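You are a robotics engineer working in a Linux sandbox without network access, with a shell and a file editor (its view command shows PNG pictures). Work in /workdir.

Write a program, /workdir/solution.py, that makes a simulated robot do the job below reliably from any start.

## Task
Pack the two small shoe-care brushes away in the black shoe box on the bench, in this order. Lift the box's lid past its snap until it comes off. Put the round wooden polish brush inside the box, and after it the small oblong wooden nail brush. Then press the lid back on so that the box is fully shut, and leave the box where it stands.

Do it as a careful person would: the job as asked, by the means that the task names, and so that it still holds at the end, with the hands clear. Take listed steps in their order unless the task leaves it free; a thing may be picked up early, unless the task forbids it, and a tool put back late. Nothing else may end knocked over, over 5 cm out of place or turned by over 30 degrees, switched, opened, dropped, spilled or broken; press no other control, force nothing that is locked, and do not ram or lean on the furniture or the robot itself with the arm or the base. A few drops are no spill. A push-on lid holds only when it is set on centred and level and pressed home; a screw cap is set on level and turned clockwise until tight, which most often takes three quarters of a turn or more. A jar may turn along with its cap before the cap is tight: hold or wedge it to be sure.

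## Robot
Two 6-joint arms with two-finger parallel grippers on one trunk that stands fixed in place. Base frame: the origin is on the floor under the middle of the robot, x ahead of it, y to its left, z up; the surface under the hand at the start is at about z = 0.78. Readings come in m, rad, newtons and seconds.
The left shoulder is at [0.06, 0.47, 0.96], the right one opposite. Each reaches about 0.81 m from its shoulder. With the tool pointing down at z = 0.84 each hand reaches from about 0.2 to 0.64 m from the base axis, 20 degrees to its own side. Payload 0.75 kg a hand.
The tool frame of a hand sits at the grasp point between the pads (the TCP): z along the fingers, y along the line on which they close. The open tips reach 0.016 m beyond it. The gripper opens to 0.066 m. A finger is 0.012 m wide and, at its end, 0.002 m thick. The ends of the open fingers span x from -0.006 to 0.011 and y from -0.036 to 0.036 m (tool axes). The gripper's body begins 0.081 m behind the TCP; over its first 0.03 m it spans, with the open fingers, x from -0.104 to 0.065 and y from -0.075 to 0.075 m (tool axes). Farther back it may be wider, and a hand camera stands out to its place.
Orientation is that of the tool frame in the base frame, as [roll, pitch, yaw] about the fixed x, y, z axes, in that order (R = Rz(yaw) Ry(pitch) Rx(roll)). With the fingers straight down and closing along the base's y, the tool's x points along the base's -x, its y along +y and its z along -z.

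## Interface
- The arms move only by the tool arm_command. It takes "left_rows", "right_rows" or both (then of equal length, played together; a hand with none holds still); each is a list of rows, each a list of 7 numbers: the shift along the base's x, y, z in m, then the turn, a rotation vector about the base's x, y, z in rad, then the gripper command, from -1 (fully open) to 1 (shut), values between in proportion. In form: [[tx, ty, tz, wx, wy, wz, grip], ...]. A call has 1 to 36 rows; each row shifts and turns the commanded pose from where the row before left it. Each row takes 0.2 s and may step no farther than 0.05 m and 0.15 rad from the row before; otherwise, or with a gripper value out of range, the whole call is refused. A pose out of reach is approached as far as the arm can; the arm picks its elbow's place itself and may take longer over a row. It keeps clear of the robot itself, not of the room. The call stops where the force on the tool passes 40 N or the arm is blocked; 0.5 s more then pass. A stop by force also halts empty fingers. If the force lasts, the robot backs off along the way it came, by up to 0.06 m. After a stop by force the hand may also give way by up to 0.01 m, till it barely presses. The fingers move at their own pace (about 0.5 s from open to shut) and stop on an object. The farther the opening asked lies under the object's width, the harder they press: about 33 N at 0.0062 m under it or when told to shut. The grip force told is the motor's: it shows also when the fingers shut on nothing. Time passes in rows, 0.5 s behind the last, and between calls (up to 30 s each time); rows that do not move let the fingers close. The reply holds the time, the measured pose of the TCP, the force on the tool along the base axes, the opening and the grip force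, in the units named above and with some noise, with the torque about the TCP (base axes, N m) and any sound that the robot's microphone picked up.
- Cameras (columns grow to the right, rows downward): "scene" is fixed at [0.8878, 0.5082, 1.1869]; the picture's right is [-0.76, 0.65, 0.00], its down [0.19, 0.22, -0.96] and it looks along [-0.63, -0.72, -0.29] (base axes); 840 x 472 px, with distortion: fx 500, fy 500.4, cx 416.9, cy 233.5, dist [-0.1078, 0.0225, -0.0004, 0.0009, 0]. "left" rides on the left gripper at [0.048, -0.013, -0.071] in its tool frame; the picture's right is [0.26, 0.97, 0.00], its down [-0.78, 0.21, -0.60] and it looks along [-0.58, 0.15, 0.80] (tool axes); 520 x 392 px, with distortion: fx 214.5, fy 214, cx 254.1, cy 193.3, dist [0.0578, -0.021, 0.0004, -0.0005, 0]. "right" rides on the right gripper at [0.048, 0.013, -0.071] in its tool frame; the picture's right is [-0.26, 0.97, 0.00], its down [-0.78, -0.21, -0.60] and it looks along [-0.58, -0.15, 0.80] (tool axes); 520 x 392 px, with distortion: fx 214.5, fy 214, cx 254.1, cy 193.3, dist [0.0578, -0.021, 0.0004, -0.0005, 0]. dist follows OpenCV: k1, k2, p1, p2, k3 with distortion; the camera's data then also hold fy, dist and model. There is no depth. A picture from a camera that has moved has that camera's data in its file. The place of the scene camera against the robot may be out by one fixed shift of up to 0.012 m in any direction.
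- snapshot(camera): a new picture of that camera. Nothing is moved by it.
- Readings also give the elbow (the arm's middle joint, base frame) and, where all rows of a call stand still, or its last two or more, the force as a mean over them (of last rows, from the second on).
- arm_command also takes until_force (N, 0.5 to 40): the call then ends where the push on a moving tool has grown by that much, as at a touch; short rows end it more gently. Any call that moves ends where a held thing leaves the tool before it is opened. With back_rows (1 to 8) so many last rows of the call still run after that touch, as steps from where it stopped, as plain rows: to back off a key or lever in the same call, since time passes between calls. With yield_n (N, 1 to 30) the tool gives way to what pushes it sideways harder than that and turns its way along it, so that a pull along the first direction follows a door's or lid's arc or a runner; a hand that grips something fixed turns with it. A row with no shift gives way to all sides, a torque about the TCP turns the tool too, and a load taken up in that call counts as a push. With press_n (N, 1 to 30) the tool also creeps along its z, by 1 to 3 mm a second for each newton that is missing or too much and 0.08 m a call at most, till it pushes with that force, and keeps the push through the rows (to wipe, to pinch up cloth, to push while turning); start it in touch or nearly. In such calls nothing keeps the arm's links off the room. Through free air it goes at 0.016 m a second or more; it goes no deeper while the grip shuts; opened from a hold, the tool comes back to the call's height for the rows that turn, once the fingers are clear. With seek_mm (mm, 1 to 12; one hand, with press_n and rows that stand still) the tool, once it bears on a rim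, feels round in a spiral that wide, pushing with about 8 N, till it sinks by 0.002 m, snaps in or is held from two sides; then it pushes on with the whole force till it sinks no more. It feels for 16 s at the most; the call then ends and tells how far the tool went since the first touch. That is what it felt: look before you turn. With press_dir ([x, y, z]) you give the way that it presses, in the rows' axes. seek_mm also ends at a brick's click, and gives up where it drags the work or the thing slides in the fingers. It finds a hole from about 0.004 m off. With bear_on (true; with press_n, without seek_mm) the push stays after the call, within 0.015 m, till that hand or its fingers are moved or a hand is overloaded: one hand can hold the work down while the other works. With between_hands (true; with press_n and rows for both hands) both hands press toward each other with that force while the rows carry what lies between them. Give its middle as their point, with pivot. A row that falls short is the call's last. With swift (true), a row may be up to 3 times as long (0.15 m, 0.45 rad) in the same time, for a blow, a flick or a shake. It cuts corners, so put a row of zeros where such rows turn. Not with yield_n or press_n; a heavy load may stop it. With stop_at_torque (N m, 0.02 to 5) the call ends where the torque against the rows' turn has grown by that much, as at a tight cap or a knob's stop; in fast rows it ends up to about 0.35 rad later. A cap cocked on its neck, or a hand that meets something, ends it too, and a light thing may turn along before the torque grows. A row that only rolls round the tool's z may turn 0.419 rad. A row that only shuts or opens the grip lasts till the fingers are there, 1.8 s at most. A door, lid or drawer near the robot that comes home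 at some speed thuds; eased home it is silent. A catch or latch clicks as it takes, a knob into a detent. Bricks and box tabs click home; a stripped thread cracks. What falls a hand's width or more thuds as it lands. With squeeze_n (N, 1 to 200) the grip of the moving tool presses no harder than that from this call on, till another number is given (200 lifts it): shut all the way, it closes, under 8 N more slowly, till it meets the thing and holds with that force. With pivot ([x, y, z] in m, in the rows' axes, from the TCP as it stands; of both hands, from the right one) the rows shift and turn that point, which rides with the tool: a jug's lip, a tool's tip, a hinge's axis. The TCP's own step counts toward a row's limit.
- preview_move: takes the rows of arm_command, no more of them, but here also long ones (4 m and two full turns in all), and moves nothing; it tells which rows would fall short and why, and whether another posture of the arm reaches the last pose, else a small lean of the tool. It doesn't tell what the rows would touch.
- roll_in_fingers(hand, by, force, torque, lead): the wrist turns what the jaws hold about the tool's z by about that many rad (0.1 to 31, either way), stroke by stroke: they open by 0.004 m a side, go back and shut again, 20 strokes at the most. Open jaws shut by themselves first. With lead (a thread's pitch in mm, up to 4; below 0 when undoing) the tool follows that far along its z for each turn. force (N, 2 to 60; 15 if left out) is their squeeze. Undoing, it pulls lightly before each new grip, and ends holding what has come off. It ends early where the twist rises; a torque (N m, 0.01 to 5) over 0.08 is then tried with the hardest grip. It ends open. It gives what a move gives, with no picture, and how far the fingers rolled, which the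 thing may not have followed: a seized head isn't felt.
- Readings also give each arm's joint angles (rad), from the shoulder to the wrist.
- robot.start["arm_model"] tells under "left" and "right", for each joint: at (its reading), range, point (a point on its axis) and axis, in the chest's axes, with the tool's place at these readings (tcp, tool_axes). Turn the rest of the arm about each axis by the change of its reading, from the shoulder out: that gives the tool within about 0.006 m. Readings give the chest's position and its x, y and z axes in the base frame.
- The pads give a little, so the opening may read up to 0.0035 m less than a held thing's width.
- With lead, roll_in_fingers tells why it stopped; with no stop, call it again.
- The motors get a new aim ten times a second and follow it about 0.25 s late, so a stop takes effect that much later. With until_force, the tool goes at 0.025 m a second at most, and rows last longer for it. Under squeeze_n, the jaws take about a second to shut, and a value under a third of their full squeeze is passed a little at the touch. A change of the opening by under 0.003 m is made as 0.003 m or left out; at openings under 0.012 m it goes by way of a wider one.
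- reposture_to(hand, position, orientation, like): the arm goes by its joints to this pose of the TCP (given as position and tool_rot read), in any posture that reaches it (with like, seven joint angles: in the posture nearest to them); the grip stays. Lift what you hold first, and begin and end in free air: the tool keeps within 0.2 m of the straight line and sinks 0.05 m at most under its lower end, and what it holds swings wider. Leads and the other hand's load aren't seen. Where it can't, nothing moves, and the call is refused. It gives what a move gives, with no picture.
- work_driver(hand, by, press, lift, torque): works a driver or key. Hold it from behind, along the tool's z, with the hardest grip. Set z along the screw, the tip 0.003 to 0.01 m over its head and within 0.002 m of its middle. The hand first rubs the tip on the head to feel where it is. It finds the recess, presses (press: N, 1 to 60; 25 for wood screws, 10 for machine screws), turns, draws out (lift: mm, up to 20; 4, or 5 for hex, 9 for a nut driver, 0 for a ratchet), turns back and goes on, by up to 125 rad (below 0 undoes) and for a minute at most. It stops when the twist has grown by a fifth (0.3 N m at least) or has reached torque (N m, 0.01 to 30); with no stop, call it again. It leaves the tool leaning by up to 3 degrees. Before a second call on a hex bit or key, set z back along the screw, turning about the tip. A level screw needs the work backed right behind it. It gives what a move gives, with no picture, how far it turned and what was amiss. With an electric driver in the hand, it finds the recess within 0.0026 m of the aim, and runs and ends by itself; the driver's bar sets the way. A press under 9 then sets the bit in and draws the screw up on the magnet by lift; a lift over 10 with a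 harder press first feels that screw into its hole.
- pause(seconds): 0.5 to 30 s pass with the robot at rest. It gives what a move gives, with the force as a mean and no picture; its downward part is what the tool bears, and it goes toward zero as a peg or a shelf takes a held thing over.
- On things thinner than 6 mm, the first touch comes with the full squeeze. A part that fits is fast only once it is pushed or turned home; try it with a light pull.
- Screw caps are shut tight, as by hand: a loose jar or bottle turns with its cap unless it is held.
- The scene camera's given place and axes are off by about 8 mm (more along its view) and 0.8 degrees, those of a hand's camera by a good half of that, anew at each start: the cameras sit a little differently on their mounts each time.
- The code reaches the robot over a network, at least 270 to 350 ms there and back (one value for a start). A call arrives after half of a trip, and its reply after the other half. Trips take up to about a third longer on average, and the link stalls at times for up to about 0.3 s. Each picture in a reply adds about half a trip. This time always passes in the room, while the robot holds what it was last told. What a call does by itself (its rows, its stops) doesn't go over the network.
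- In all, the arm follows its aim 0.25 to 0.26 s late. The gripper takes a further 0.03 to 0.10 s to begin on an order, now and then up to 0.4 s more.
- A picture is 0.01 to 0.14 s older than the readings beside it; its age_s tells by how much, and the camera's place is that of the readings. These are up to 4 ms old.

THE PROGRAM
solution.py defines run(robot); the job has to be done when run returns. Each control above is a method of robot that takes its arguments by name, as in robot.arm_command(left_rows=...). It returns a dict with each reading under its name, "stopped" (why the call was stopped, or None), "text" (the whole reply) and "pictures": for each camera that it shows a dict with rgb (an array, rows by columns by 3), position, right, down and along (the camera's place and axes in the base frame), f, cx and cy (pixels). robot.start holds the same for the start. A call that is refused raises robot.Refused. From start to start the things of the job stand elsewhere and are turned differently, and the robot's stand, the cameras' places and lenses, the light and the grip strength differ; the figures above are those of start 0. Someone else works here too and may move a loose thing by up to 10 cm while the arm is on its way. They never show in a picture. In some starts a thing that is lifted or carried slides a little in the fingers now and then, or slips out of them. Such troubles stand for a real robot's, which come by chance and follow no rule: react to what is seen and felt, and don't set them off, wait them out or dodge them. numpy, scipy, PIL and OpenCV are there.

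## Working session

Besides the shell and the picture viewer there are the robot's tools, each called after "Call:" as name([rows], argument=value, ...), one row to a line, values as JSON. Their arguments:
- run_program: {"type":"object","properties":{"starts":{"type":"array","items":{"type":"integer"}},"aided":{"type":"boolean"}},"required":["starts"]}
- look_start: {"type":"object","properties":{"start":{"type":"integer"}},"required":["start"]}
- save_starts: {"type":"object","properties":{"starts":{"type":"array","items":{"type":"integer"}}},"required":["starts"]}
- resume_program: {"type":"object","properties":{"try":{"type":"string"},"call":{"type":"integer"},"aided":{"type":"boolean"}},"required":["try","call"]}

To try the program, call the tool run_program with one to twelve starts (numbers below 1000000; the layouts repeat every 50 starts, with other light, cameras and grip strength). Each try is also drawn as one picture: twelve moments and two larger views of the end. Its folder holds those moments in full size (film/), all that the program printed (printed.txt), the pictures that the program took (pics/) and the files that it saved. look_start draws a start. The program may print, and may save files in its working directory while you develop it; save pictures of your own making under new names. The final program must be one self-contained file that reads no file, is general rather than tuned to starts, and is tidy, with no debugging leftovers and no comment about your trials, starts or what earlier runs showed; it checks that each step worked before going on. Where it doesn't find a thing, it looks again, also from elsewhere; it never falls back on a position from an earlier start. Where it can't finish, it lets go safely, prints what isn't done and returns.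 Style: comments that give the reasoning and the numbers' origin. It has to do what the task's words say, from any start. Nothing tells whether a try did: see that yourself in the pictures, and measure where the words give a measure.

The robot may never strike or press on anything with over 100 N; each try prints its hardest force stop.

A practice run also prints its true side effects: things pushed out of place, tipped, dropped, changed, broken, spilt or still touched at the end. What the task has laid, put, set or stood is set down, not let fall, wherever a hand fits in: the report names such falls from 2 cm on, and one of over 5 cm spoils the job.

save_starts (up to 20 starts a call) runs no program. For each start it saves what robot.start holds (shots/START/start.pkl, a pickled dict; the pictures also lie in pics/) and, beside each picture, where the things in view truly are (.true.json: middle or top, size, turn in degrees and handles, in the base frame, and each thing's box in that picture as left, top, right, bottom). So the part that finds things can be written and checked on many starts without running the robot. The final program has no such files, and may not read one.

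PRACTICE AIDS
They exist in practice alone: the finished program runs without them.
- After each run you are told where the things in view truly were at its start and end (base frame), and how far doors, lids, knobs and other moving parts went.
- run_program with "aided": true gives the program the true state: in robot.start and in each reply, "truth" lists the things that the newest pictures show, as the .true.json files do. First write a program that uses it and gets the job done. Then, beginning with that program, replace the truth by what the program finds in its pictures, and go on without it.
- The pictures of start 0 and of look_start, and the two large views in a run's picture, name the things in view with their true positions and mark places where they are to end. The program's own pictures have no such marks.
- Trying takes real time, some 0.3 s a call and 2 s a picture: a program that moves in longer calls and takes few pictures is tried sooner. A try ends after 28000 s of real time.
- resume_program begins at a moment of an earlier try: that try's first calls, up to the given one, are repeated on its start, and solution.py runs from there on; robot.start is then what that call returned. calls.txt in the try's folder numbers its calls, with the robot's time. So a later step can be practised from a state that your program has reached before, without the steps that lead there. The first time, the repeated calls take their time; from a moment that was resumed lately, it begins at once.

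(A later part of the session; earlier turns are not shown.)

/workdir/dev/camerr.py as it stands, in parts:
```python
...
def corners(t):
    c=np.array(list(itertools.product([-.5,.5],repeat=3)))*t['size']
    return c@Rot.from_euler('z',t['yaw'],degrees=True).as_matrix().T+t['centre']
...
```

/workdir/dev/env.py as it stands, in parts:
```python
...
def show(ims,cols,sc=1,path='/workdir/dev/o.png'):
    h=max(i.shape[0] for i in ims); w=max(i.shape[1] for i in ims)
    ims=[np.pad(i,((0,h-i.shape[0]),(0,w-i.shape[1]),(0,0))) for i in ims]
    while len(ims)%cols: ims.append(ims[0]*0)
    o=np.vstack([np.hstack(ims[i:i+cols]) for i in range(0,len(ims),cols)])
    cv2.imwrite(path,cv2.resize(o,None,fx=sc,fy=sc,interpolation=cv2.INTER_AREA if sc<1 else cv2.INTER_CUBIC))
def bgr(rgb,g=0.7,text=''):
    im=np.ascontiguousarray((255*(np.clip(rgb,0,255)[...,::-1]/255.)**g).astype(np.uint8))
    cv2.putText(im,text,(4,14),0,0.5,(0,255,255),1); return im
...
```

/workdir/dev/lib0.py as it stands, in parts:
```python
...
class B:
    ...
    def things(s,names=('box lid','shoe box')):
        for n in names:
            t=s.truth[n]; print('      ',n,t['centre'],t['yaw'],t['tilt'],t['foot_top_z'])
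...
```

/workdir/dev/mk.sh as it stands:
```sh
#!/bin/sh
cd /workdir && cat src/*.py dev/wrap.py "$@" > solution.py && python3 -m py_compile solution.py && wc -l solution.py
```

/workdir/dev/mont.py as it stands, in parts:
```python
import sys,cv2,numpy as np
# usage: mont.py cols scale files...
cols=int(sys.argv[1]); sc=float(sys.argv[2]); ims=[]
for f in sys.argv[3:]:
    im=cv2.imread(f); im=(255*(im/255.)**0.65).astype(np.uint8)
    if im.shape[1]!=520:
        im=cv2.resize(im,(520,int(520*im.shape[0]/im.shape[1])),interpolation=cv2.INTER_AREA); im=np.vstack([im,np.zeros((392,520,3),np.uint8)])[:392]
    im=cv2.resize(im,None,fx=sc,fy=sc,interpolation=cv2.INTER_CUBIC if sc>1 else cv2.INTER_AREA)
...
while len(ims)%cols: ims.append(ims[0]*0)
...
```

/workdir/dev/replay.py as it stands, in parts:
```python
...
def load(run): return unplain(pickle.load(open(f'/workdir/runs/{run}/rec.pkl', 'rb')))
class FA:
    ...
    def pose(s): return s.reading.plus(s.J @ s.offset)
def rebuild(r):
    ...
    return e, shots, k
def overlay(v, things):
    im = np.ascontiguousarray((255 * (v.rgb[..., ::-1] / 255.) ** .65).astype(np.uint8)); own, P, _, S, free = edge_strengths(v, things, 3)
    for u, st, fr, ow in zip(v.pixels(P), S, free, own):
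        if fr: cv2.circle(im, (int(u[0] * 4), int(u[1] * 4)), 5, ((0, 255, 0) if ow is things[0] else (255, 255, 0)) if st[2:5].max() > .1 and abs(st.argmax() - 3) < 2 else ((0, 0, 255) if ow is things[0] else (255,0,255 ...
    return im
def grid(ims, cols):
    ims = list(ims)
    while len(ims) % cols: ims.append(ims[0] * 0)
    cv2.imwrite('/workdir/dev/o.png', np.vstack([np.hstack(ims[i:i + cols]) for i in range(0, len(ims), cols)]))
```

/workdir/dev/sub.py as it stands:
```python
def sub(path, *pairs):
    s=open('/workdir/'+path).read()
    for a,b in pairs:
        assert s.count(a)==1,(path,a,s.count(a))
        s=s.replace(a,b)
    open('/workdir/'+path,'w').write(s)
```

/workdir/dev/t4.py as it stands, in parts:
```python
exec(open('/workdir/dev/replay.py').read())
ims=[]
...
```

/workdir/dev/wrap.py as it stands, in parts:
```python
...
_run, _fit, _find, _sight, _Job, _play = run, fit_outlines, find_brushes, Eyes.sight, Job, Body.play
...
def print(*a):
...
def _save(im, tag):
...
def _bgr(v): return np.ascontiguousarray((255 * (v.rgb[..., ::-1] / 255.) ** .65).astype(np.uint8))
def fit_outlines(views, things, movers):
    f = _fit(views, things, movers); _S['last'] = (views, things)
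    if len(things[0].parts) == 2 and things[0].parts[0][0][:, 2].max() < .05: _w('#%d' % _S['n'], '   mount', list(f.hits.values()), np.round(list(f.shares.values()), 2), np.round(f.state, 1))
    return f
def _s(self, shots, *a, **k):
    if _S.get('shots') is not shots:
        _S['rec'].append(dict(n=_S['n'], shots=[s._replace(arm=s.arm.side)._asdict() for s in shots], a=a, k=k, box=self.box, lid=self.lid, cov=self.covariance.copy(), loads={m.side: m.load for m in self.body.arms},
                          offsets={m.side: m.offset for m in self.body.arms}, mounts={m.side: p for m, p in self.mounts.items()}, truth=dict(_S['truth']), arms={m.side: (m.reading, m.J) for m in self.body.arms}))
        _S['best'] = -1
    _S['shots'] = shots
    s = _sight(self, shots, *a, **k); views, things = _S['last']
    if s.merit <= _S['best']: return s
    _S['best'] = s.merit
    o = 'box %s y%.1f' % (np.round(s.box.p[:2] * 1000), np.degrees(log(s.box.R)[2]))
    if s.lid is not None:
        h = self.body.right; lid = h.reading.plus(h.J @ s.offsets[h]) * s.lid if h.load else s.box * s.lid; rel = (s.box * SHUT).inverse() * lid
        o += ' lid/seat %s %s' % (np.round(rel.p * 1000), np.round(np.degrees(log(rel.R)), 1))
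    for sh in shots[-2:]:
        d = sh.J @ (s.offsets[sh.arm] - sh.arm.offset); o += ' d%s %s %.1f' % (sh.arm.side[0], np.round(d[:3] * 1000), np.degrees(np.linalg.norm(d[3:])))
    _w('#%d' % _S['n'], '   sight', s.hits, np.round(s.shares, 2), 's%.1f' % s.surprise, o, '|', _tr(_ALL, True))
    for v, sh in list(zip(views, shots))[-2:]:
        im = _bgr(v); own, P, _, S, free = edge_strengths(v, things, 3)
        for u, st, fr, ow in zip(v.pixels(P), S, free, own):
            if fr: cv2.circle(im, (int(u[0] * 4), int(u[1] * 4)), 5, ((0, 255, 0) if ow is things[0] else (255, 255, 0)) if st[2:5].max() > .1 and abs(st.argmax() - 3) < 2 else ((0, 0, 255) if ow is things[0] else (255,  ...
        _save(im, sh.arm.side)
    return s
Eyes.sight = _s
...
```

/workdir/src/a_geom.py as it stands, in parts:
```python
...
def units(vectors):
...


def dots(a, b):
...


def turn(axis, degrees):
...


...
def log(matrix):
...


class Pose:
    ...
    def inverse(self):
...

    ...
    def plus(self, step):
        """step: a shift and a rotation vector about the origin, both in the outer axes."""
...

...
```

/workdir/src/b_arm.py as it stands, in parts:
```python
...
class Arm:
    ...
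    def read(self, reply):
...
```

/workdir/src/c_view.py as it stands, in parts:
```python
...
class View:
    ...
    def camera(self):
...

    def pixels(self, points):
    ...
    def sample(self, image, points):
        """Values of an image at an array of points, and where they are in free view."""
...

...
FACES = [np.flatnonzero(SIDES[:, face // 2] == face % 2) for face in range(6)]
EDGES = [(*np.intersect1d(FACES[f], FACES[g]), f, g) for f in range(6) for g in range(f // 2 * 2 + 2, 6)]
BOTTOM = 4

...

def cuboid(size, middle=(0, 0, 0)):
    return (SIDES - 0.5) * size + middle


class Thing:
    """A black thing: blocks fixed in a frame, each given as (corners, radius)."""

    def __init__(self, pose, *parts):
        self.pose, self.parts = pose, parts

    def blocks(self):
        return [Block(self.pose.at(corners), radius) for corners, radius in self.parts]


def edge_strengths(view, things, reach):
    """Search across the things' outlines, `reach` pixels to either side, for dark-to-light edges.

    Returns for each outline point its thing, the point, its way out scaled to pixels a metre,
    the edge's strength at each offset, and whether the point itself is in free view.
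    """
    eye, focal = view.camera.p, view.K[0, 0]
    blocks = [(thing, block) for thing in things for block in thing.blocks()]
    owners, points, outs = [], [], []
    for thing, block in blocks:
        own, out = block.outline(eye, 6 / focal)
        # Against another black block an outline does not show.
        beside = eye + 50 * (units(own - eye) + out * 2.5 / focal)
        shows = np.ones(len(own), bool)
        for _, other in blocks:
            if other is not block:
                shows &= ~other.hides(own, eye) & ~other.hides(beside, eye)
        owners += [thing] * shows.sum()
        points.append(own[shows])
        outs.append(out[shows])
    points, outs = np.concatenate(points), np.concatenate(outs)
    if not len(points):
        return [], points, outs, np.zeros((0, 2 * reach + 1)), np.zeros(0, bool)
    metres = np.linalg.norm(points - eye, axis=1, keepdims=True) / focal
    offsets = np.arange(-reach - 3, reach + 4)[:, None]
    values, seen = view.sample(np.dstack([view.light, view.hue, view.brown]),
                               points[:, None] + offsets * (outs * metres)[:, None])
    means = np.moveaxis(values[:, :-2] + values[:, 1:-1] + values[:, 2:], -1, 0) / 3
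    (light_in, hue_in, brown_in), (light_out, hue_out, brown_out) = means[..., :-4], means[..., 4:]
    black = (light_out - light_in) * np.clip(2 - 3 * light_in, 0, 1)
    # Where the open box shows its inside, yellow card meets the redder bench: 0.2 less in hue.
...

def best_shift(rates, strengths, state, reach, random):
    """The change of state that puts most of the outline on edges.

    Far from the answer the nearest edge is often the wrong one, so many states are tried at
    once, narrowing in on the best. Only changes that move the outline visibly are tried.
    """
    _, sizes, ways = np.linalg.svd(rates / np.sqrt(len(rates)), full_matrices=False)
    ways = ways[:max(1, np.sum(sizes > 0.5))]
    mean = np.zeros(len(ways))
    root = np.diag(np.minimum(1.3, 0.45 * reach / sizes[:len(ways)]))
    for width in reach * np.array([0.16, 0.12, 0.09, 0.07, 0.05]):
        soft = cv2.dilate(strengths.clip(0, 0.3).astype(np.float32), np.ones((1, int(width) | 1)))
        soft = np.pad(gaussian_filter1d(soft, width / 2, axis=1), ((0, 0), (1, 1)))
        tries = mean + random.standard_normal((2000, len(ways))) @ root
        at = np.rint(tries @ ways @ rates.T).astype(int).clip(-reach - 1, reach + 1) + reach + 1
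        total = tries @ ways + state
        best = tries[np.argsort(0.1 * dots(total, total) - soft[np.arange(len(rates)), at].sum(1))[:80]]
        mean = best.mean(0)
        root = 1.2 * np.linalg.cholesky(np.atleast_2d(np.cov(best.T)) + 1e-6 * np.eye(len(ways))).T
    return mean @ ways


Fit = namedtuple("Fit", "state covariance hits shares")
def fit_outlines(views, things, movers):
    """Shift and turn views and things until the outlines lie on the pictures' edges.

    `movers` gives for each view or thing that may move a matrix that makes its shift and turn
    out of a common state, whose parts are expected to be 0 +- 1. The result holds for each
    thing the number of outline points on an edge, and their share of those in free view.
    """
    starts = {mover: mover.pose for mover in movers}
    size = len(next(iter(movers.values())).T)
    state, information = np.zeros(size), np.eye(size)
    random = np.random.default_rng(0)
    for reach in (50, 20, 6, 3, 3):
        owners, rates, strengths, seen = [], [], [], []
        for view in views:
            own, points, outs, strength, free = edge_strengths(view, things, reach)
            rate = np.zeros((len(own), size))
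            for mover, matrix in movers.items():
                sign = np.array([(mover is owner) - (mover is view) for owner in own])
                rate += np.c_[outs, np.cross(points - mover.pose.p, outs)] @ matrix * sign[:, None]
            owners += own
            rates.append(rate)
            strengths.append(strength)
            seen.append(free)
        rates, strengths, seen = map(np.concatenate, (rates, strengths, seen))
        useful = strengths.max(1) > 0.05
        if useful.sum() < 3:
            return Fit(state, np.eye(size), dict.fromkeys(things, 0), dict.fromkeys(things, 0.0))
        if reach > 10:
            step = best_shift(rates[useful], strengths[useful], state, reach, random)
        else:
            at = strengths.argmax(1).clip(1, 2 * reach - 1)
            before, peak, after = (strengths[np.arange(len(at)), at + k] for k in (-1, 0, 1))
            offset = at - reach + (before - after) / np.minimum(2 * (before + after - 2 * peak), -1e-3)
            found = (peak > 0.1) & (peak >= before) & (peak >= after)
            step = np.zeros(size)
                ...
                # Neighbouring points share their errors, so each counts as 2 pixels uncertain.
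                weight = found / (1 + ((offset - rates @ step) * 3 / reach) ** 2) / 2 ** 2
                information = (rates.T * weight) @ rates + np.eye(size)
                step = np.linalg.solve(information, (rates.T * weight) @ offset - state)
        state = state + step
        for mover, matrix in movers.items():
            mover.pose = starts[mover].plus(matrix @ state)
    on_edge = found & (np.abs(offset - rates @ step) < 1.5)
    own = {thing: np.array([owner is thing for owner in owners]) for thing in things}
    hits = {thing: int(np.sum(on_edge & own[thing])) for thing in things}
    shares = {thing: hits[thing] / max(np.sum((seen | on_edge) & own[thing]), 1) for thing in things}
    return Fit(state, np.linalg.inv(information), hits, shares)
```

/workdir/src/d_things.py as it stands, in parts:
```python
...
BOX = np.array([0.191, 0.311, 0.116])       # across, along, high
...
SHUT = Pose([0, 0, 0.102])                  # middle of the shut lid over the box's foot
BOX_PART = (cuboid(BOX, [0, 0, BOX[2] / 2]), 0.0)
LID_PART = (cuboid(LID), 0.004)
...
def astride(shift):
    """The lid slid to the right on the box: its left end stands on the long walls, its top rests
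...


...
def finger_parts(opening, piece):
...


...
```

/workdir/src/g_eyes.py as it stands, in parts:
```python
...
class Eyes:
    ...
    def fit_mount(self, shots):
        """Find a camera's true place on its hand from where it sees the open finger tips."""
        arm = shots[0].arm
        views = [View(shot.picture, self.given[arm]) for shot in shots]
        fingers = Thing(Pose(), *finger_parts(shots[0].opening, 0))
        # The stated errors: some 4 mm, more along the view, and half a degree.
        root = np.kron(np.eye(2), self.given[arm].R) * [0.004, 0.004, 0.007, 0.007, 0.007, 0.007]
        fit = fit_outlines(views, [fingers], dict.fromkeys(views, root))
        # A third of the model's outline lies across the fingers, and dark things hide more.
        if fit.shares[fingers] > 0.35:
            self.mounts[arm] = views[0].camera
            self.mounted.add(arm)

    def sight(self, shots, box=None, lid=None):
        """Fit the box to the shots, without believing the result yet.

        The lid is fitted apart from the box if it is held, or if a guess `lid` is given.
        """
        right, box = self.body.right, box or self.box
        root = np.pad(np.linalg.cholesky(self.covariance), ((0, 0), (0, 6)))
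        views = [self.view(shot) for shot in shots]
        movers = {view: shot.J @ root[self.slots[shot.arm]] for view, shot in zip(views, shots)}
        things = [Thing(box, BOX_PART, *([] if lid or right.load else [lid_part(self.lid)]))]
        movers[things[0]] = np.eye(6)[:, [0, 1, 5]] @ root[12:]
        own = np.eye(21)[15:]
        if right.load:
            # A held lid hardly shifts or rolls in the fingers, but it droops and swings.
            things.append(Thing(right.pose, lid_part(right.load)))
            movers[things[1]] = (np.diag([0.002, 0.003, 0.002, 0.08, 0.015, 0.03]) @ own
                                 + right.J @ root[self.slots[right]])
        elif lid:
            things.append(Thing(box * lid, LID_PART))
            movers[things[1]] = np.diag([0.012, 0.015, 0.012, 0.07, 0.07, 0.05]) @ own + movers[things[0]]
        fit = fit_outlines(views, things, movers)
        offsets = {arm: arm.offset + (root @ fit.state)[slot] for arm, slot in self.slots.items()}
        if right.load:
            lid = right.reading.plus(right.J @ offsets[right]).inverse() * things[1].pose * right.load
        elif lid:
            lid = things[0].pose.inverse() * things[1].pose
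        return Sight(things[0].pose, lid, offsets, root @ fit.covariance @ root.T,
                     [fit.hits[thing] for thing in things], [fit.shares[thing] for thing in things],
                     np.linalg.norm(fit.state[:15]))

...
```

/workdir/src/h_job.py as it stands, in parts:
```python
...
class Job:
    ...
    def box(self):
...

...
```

View /workdir/dev/o.png

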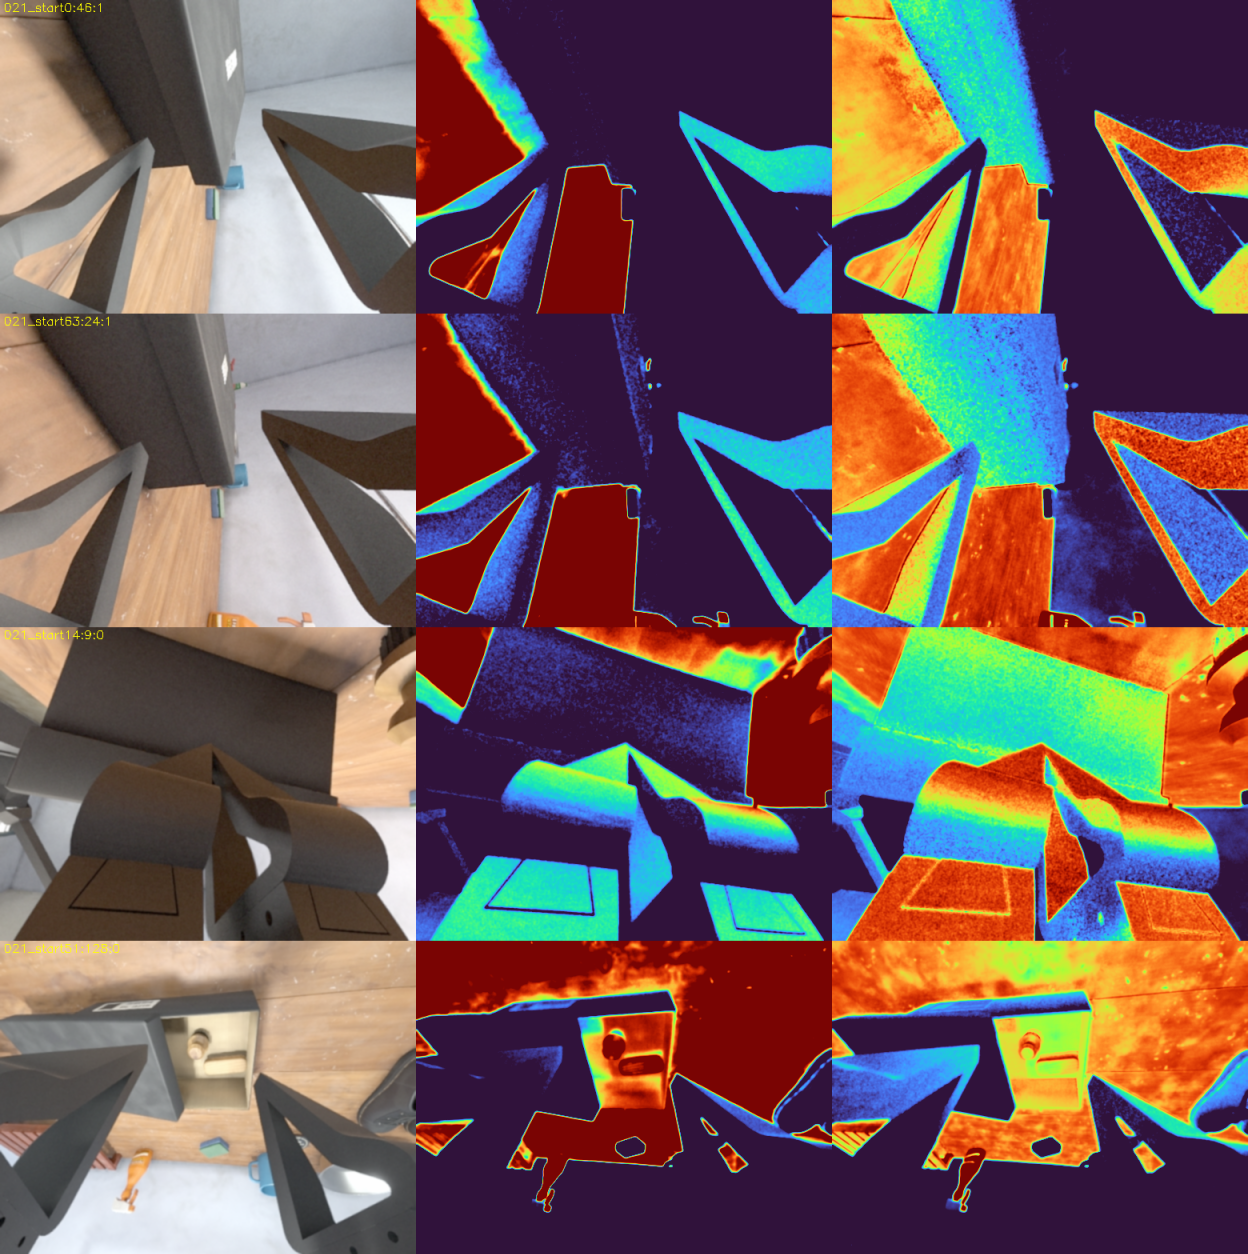

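```bash
cd /workdir/dev; cp -r ../src ../old/src021; cat > /tmp/ed.py <<'EOF'
from sub import sub
s=open('/workdir/src/c_view.py').read()
a=s.index('BOTTOM = 4'); b=s.index('def cuboid(')
s=s[:a]+'''BOTTOM, TOP = 4, 5
NOTHING, BLACK, CARD = range(3)


class Block:
    """A black convex body with six flat faces. All edges but the bottom ones are rounded by `radius`.

    A hollow one is open at the top, where it shows its inside of plain card.
    """

    def __init__(self, corners, radius=0.0, hollow=False):
        self.corners, self.radius, self.hollow = np.array(corners), radius, hollow
        self.middle = self.corners.mean(0)
        a, b, c, d = self.corners[FACES].transpose(1, 0, 2)
        normals = units(np.cross(d - a, c - b))
        self.normals = normals * np.sign(dots(normals, a - self.middle))[:, None]
        self.levels = dots(self.normals, a)

    def met(self, points, eye):
        """What the lines of sight meet of the block on their way to these points."""
        rate = (points - eye) @ self.normals.T
        at = (self.levels - self.normals @ eye) / np.where(np.abs(rate) < 1e-9, 1e-9, rate)
        entries = np.where(rate < 0, at, 0)
        hit = entries.max(-1) < np.where(rate >= 0, at, 1).min(-1).clip(None, 1)
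        return np.where(hit, np.where(self.hollow & (entries.argmax(-1) == TOP), CARD, BLACK), NOTHING)

    def outline(self, eye, spacing):
        """Points of the outline seen from `eye`, about `spacing` rad apart, and their way out."""
        facing = self.normals @ eye > self.levels
        points, outs = [np.zeros((0, 3))], [np.zeros((0, 3))]
        for a, b, f, g in EDGES:
            # Over the near rim the way out of the black leads into the opening.
            near_rim = self.hollow and g == TOP and facing[f] and facing[g]
            if facing[f] != facing[g] or near_rim:
                a, b = self.corners[[a, b]]
                line = np.linspace(a, b, 100)
                angle = np.cumsum(np.linalg.norm(np.diff(units(line - eye), axis=0), axis=1))
                line = line[np.searchsorted(angle, np.arange(spacing / 2, angle[-1] - spacing / 4, spacing))]
                out = units(np.cross(b - a, line - eye))
                out *= np.sign(out @ (self.normals[g] + self.normals[f] * (-1 if near_rim else 1)))[:, None]
                rounding = self.radius * (BOTTOM not in (f, g))
                points.append(line + rounding * (out - self.normals[f] - self.normals[g]))
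                outs.append(out)
        return np.concatenate(points), np.concatenate(outs)


'''+s[b:]
a=s.index('class Thing:'); b=s.index('def best_shift(')
s=s[:a]+'''class Thing:
    """Blocks that are fixed in one frame, each given as the arguments of `Block`.

    A glossy thing mirrors the bench, and may look as brown as the bench does in shadow.
    """

    def __init__(self, pose, *parts, glossy=False):
        self.pose, self.parts, self.glossy = pose, parts, glossy

    def blocks(self):
        return [Block(self.pose.at(corners), *rest) for corners, *rest in self.parts]


def outlines(view, things):
    """The outline points that show: their things, the points, their ways out, and if matt black is inside."""
    eye, focal = view.camera.p, view.K[0, 0]
    blocks = [(k, block) for k, thing in enumerate(things) for block in thing.blocks()]
    found = []
    for k, block in blocks:
        points, outs = block.outline(eye, 6 / focal)
        inside, outside = (eye + 50 * (units(points - eye) + outs * pixels / focal) for pixels in (-6, 2.5))
        shows = np.ones(len(points), bool)
        for _, other in blocks:
            if other is not block:
                shows &= (other.met(points, eye) == NOTHING) & (other.met(outside, eye) != BLACK)
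        matt = (block.met(inside, eye) == BLACK) & (not things[k].glossy)
        found.append((np.full(shows.sum(), k), points[shows], outs[shows], matt[shows]))
    return map(np.concatenate, zip(*found))


def edge_strengths(view, points, steps, matt, reach):
    """Search across an outline, `reach` steps of a pixel to either side, for dark-to-light edges.

    Returns the edge's strength at each offset, whether the point itself is in free view, and
    whether brown shows there where the thing has to be black.
    """
    if not len(points):
        return np.zeros((0, 2 * reach + 1)), *np.zeros((2, 0), bool)
    offsets = np.arange(-reach - 6, reach + 4)[:, None]
    values, seen = view.sample(np.dstack([view.light, view.hue, view.brown]), points[:, None] + offsets * steps[:, None])
    means = np.moveaxis(values[:, :-2] + values[:, 1:-1] + values[:, 2:], -1, 0) / 3
    (light_in, hue_in, brown_in), (light_out, hue_out, brown_out) = means[..., 3:-4], means[..., 7:]
    # The black faces stay under 0.15 in brown; the bench has 0.3 or more even in their shadow.
    colourless = np.clip((0.4 - means[2, :, :-7]) / 0.25, 0, 1)
    black = (light_out - light_in) * np.clip(2 - 3 * light_in, 0, 1)
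    # Where the open box shows its inside, yellow card meets the redder bench: 0.2 less in hue.
    card = np.minimum(1.5 * (hue_in - hue_out), 0.4) * (np.minimum(brown_in, brown_out) > 0.4)
    seen = seen[:, 1:-8] & seen[:, 9:]
    strength = np.where(matt[:, None], black * colourless, np.maximum(black, card)) * seen
    return strength.clip(0), seen[:, reach], seen[:, reach] & matt & (colourless[:, reach] == 0)


'''+s[b:]
open('/workdir/src/c_view.py','w').write(s)
sub('src/c_view.py',
("""        owners, rates, strengths, seen = [], [], [], []
        for view in views:
            own, points, outs, strength, free = edge_strengths(view, things, reach)
            rate = np.zeros((len(own), size))
            for mover, matrix in movers.items():
                sign = np.array([(mover is owner) - (mover is view) for owner in own])
                rate += np.c_[outs, np.cross(points - mover.pose.p, outs)] @ matrix * sign[:, None]
            owners += own
            rates.append(rate)
            strengths.append(strength)
            seen.append(free)
        rates, strengths, seen = map(np.concatenate, (rates, strengths, seen))
""","""        searches = []
        for view in views:
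            owners, points, outs, matt = outlines(view, things)
            pixel = np.linalg.norm(points - view.camera.p, axis=1, keepdims=True) / view.K[0, 0]
            rates = np.zeros((len(points), size))
            for mover, matrix in movers.items():
                sign = np.array([mover is thing for thing in things])[owners, None] - 1.0 * (mover is view)
                rates += np.c_[outs, np.cross(points - mover.pose.p, outs)] @ matrix * sign / pixel
            searches.append((owners, rates, *edge_strengths(view, points, outs * pixel, matt, reach)))
        owners, rates, strengths, seen, wrong = map(np.concatenate, zip(*searches))
"""),
("return Fit(state, np.eye(size), dict.fromkeys(things, 0), dict.fromkeys(things, 0.0))","return Fit(state, np.eye(size), *np.zeros((2, len(things))))"),
("""    own = {thing: np.array([owner is thing for owner in owners]) for thing in things}
    hits = {thing: int(np.sum(on_edge & own[thing])) for thing in things}
    shares = {thing: hits[thing] / max(np.sum((seen | on_edge) & own[thing]), 1) for thing in things}
    return Fit(state, np.linalg.inv(information), hits, shares)
""","""    hits, in_view = (np.bincount(owners, counts, len(things)) for counts in (on_edge - 2.0 * wrong, seen | on_edge))
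    return Fit(state, np.linalg.inv(information), hits.clip(0), hits.clip(0) / in_view.clip(1))
"""),
("""    thing the number of outline points on an edge, and their share of those in free view.
""","""    thing the number of outline points on an edge, less two for each that the picture belies,
    and their share of those in free view.
"""))
sub('src/d_things.py',("BOX_PART = (cuboid(BOX, [0, 0, BOX[2] / 2]), 0.0)","BOX_PART = (cuboid(BOX, [0, 0, BOX[2] / 2]), 0.0, True)"))
sub('src/g_eyes.py',("*finger_parts(shots[0].opening, 0))","*finger_parts(shots[0].opening, 0), glossy=True)"),
("fit.shares[fingers] > 0.35","fit.shares[0] > 0.35"),
("""@ root.T,
                     [fit.hits[thing] for thing in things], [fit.shares[thing] for thing in things],
                     np.linalg.norm(fit.state[:15]))""","""@ root.T, fit.hits, fit.shares,
                     np.linalg.norm(fit.state[:15]))"""))
sub('dev/wrap.py',("list(f.hits.values()), np.round(list(f.shares.values()), 2)","f.hits, np.round(f.shares, 2)"),
("""        im = _bgr(v); own, P, _, S, free = edge_strengths(v, things, 3)
        for u, st, fr, ow in zip(v.pixels(P), S, free, own):
            if fr: cv2.circle(im, (int(u[0] * 4), int(u[1] * 4)), 5, ((0, 255, 0) if ow is things[0] else (255, 255, 0)) if st[2:5].max() > .1 and abs(st.argmax() - 3) < 2 else ((0, 0, 255) if ow is things[0] else (255, 0, 255)), -1, cv2.LINE_AA, 2)
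        _save(im, sh.arm.side)
""","""        _save(overlay(v, things), sh.arm.side)
"""),
("def _s(self, shots","""def overlay(v, things):
    im = _bgr(v); own, P, O, matt = outlines(v, things)
    S, free, wrong = edge_strengths(v, P, O * np.linalg.norm(P - v.camera.p, axis=1, keepdims=True) / v.K[0, 0], matt, 3)
    for u, st, fr, ow, wr in zip(v.pixels(P), S, free, own, wrong):
        if fr: cv2.circle(im, (int(u[0] * 4), int(u[1] * 4)), 10 if wr else 5, ((255, 255, 0) if ow else (0, 255, 0)) if st[2:5].max() > .1 and abs(st.argmax() - 3) < 2 else ((255, 0, 255) if ow else (0, 0, 255)), -1, cv2.LINE_AA, 2)
    return im
def _s(self, shots"""),
("'   sight', s.hits,","'   sight', s.hits.astype(int),"))
r=open('/workdir/dev/replay.py').read(); w=open('/workdir/dev/wrap.py').read()
r=r[:r.index('def overlay(')]+"def _bgr(v): return bgr(v.rgb,.65)\n"+w[w.index('def overlay('):w.index('def _s(self, shots')]+r[r.index('def grid('):]
r+='''_fit=fit_outlines; LAST=[0]
def fit_outlines(views, things, movers):
    f=_fit(views, things, movers); LAST[0]=(views,things); return f
def truth_rel(r):
    T=r['truth']; b,l=T['shoe box'],T['box lid']; R=turn(Z,b['yaw']+90)
    return R.T@(np.array(l['centre'])-b['centre']-[0,0,.044]), l['yaw']-b['yaw'], l['tilt']
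def describe(e,s):
    o='%s %s s%.1f box %s y%.1f'%(s.hits.astype(int),np.round(s.shares,2),s.surprise,np.round(s.box.p[:2]*1000).astype(int),np.degrees(log(s.box.R)[2]))
    if s.lid is not None:
        h=e.body.right; lid=h.reading.plus(h.J@s.offsets[h])*s.lid if h.load else s.box*s.lid; rel=(s.box*SHUT).inverse()*lid
        o+=' lid %s %s'%(np.round(rel.p*1000).astype(int),np.round(np.degrees(log(rel.R)),1))
    return o
'''
open('/workdir/dev/replay.py','w').write(r)
EOF
PYTHONPATH=. python3 /tmp/ed.py; cd ..; cat > dev/t5.py <<'EOF'
exec(open('/workdir/dev/replay.py').read())
ims=[]
for a in sys.argv[1:]:
    run,ns=a.split(':'); R=load(run)
    for r in R:
        if ns!='L' and str(r['n']) not in ns.split(','): continue
        e,shots,k=rebuild(r)
        if ns=='L' and not ('lid' in k or r['loads']['right']): continue
        guesses=[dict(lid=g) for g in (e.lid,SHUT,astride(.06))] if 'lid' in k else [k]
        best=None
        for g in guesses:
            s=e.sight(shots,*r['a'],**g)
            if best is None or s.merit>best[0].merit: best=(s,LAST[0])
        p,y,t=truth_rel(r); print(run[4:],r['n'],describe(e,best[0]),'| true',np.round(p*1000).astype(int),'y%d t%d'%(y,t))
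        if ns!='L': ims+=[overlay(v,best[1][1]) for v in best[1][0][-2:]]
if ims: show(ims,4 if len(ims)>6 else 2,1 if len(ims)<=6 else .8)
EOF
python3 dev/t5.py 021_start0:35,46 021_start63:34,47 021_start51:34,128
```

```text
start0 35 [ 75 107] [0.68 0.73] s2.8 box [ 508 -106] y0.1 lid [-12 -40  86] [ 8.  -5.4  0.1] | true [-10 -40  86] y0 t10
start0 46 [53 77] [0.7  0.82] s2.2 box [505 -95] y1.4 lid [  0 -34  15] [6.  0.3 0.3] | true [  0 -35  14] y0 t7
start63 34 [ 81 118] [0.71 0.83] s2.1 box [ 458 -150] y-1.1 lid [-14 -38  91] [ 9.4 -7.1  0.4] | true [-15 -38  92] y0 t11
start63 47 [69 21] [0.7  0.25] s1.3 box [ 464 -148] y-0.1 lid [-15 -74  13] [ 2.8 -4.   3.7] | true [-32 -84  21] y11 t14
start51 34 [ 87 124] [0.85 0.86] s2.6 box [464 -53] y-0.4 lid [-12 -38  88] [ 7.7 -6.9 -0.1] | true [-13 -39  92] y1 t10
start51 128 [74 92] [0.95 0.84] s0.7 box [466 -48] y0.0 lid [   2 -141    1] [11.2  0.2  0.6] | true [   2 -142    2] y1 t11
```

View /workdir/dev/o.png

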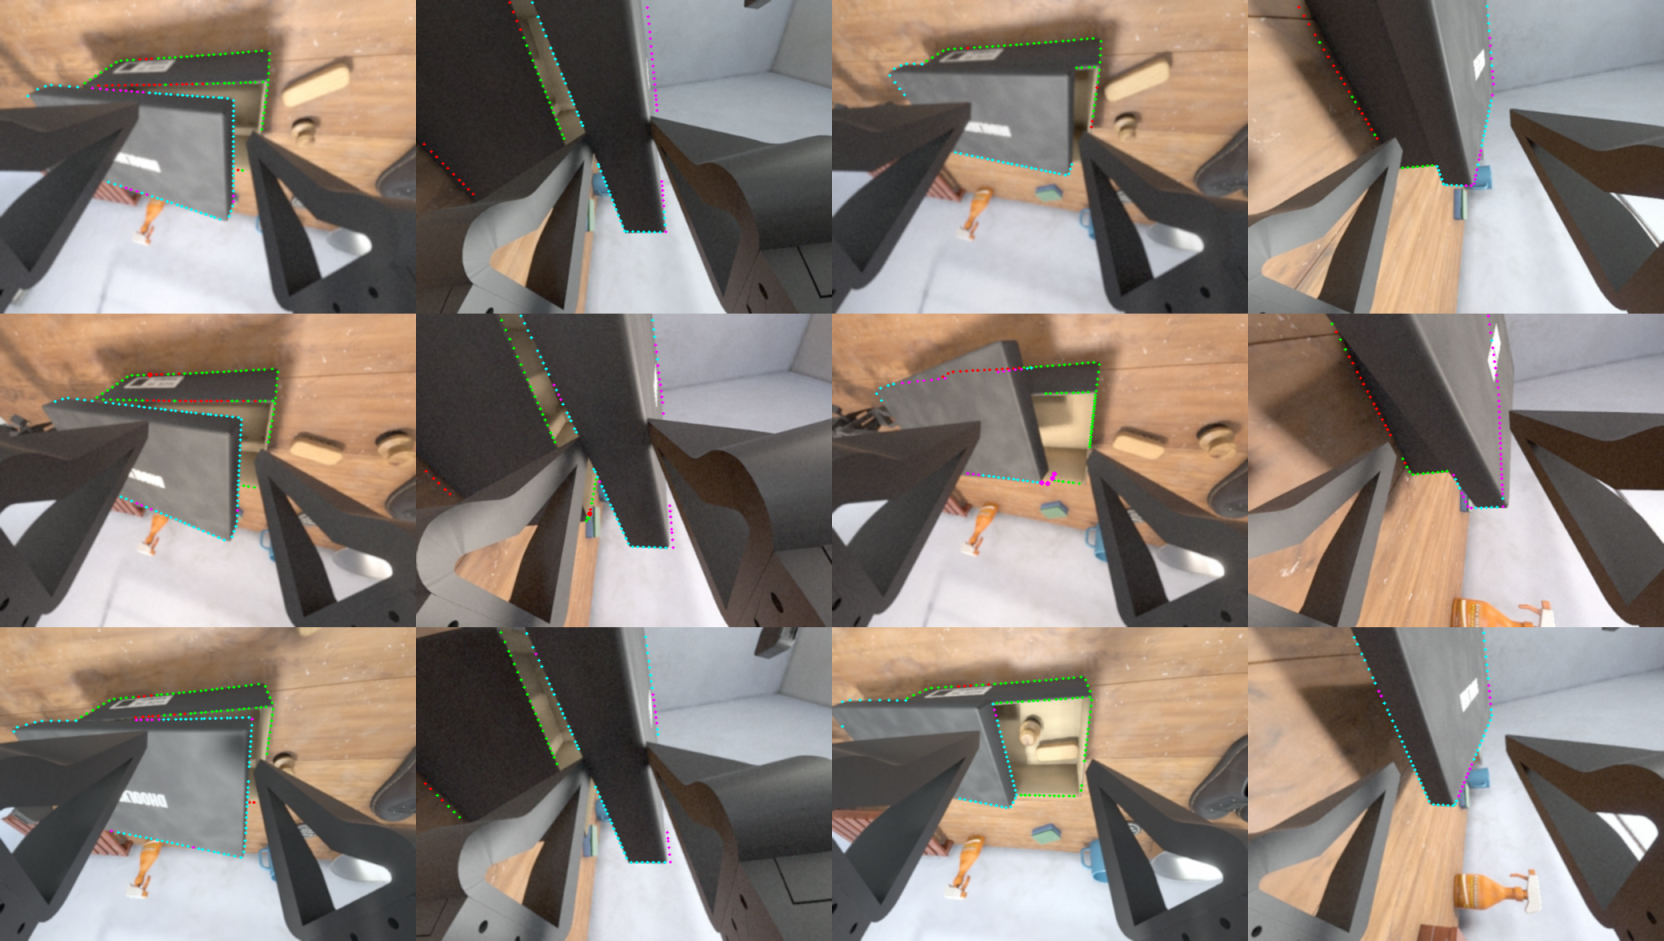

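```bash
cd /workdir; python3 dev/t5.py 021_start0:L 021_start63:L 021_start51:L 021_start14:L 020_start0:L 020_start12:L
```

```text
start0 24 [56 63] [0.86 0.8 ] s1.3 box [ 506 -110] y-1.0 lid [0 1 5] [-0.3  0.5 -0.3] | true [0 0 1] y-1 t0
start0 35 [ 75 107] [0.68 0.73] s2.8 box [ 508 -106] y0.1 lid [-12 -40  86] [ 8.  -5.4  0.1] | true [-10 -40  86] y0 t10
start0 46 [53 77] [0.7  0.82] s2.2 box [505 -95] y1.4 lid [  0 -34  15] [6.  0.3 0.3] | true [  0 -35  14] y0 t7
start0 61 [38  0] [0.42 0.  ] s0.7 box [ 506 -137] y0.9 lid [  4 -70  21] [23.1  1.5 -5.4] | true [  -1 -173  -11] y0 t28
start63 24 [51 65] [0.8  0.83] s1.6 box [ 460 -155] y-0.8 lid [0 2 3] [-0.2  0.9 -0.1] | true [0 0 1] y0 t0
start63 34 [ 81 118] [0.71 0.83] s2.1 box [ 458 -150] y-1.1 lid [-14 -38  91] [ 9.4 -7.1  0.4] | true [-15 -38  92] y0 t11
start63 47 [69 21] [0.7  0.25] s1.3 box [ 464 -148] y-0.1 lid [-15 -74  13] [ 2.8 -4.   3.7] | true [-32 -84  21] y11 t14
start63 71 [36 86] [0.78 0.78] s3.5 box [ 439 -169] y14.2 lid [-22   5  24] [  3.8 -10.7   2.2] | true [-55 -23  23] y16 t14
start63 82 [33 73] [0.54 0.78] s1.6 box [ 435 -161] y15.3 lid [-23  -1  18] [  6.1 -12.5   0.6] | true [-55 -23  23] y16 t14
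start63 96 [0 0] [0. 0.] s1.0 box [ 429 -163] y13.1 lid [-28  -2  28] [  6.8 -15.7  -1.1] | true [ -51 -165    3] y21 t30
start51 24 [54 68] [0.83 0.86] s1.0 box [466 -53] y-0.1 lid [1 1 5] [-0.6  0.6 -0.3] | true [0 1 1] y0 t0
start51 34 [ 87 124] [0.85 0.86] s2.6 box [464 -53] y-0.4 lid [-12 -38  88] [ 7.7 -6.9 -0.1] | true [-13 -39  92] y1 t10
start51 48 [54 63] [0.69 0.86] s1.1 box [463 -54] y-0.3 lid [  0 -35  13] [6.1 0.5 0.1] | true [  0 -36  14] y0 t7
start51 66 [79 84] [0.99 0.79] s0.9 box [466 -53] y-0.5 lid [   1 -141    5] [10.3 -0.1  0.8] | true [   2 -142    2] y1 t11
start51 128 [74 92] [0.95 0.84] s0.7 box [466 -48] y0.0 lid [   2 -141    1] [11.2  0.2  0.6] | true [   2 -142    2] y1 t11
start51 139 [55 59] [0.95 0.91] s1.4 box [467 -37] y0.1 lid [0 2 4] [0.5 0.  0.5] | true [0 0 1] y0 t0
start51 147 [56 73] [0.86 0.86] s1.7 box [468 -35] y0.1 lid [-2 -2  7] [0.5 0.  0.6] | true [0 0 0] y0 t0
start14 24 [55 67] [0.83 0.85] s1.1 box [ 502 -154] y-0.8 lid [1 1 3] [-0.8  1.1 -0.8] | true [1 0 1] y0 t0
start14 37 [ 96 110] [0.78 0.76] s2.7 box [ 500 -156] y-1.2 lid [-13 -37  90] [ 7.6 -7.6  0.2] | true [-13 -36  92] y1 t10
start14 49 [71 57] [0.76 0.77] s1.3 box [ 501 -154] y-0.5 lid [  0 -21  14] [5.9 0.5 0.2] | true [  0 -20  15] y0 t6
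start14 66 [86 76] [0.88 0.7 ] s0.8 box [ 504 -155] y-0.5 lid [   0 -136    5] [10.1  0.4  0.2] | true [  -1 -135    3] y0 t11
start14 197 [81 81] [0.84 0.75] s0.8 box [ 504 -151] y-0.6 lid [   0 -142    2] [11.2  0.6  0.2] | true [  -1 -142    2] y-1 t11
start14 209 [60 58] [0.95 0.91] s1.7 box [ 506 -138] y-0.7 lid [ 1 -1 17] [ 5.7  0.4 -0.3] | true [ 0 -2 15] y-1 t6
start14 219 [ 90 108] [0.76 0.74] s2.4 box [ 502 -141] y-0.4 lid [-13 -38  86] [ 7.8 -7.4  0.2] | true [-12 -38  87] y0 t10
start14 232 [64 56] [0.63 0.77] s1.1 box [ 504 -141] y-0.4 lid [  4 -32  13] [ 5.6  1.1 -0.9] | true [ -1 -33  14] y0 t7
start14 243 [56 66] [0.81 0.87] s1.1 box [ 506 -133] y-0.1 lid [1 1 2] [-0.3  1.  -0.2] | true [0 0 1] y0 t0
start14 252 [51 69] [0.78 0.83] s2.2 box [ 506 -133] y-0.2 lid [-1 -1  4] [-0.3  0.8 -0.5] | true [0 0 0] y0 t0
start0 47 [36 80] [0.88 0.82] s2.1 box [ 510 -123] y7.0 lid [-1  0  8] [-0.3  0.4 -0.7] | true [ 0  1 -1] y0 t0
start0 58 [ 69 107] [0.73 0.72] s3.5 box [ 506 -123] y6.8 lid [ -9 -41  91] [ 9.1 -6.1 -0.4] | true [ -8 -41  92] y0 t11
start0 72 [39 76] [0.68 0.81] s1.9 box [ 507 -124] y7.2 lid [  1 -37  15] [6.7 1.3 0.6] | true [  0 -37  13] y0 t7
start0 85 [38 81] [0.67 0.86] s0.6 box [ 515 -122] y7.3 lid [  0 -37  14] [6.6 0.2 0.2] | true [  0 -37  13] y0 t7
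start0 98 [35 77] [0.67 0.84] s0.5 box [ 517 -120] y7.4 lid [  1 -37  15] [6.7 0.1 0.5] | true [  0 -37  13] y0 t7
start0 111 [39 84] [0.7  0.87] s0.5 box [ 519 -120] y7.4 lid [  1 -37  14] [ 6.6 -0.1  0.3] | true [  0 -37  13] y0 t7
start0 124 [36 81] [0.65 0.84] s0.4 box [ 513 -123] y7.0 lid [  0 -37  14] [6.6 0.1 0.4] | true [  0 -37  13] y0 t7
start12 24 [66 73] [0.82 0.81] s2.2 box [463 -47] y2.1 lid [-5 -6  8] [ 0.9 -0.3  0.6] | true [ 0  1 -1] y0 t0
start12 34 [78 92] [0.7  0.62] s2.3 box [460 -46] y2.4 lid [ -8 -36  91] [ 8.9 -6.5 -1. ] | true [-12 -35  92] y0 t11
start12 48 [55 70] [0.69 0.78] s1.4 box [463 -46] y3.0 lid [  1 -34  13] [ 6.3  1.  -0.7] | true [ -1 -34  14] y0 t7
start12 64 [67 88] [0.89 0.75] s0.7 box [464 -46] y3.0 lid [  -1 -138    4] [10.7  0.5 -0.7] | true [  -1 -138    2] y0 t11
start12 111 [64 27] [0.86 0.23] s1.4 box [460 -40] y3.2 lid [  -4 -128    6] [11.2  0.4  0.2] | true [   1 -139    2] y0 t11
start12 122 [48 61] [0.84 0.82] s1.1 box [462 -36] y3.2 lid [-2 -2  0] [ 0.3 -0.6  0.1] | true [0 0 1] y0 t0
start12 132 [66 76] [0.84 0.85] s1.9 box [464 -33] y3.2 lid [-3 -4  1] [ 0.4 -0.5  0.1] | true [0 0 0] y0 t0
```

```bash
cd /workdir/runs/021_start14; python3 ../../dev/mont.py 4 0.8 v068*brush* v072*brush* v074*brush* v078*brush* v084*brush* v088*brush* v092*brush* v096*brush* v118*brush* v120*brush* v122*brush* v100*brush*
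```

```text
(no output)
```

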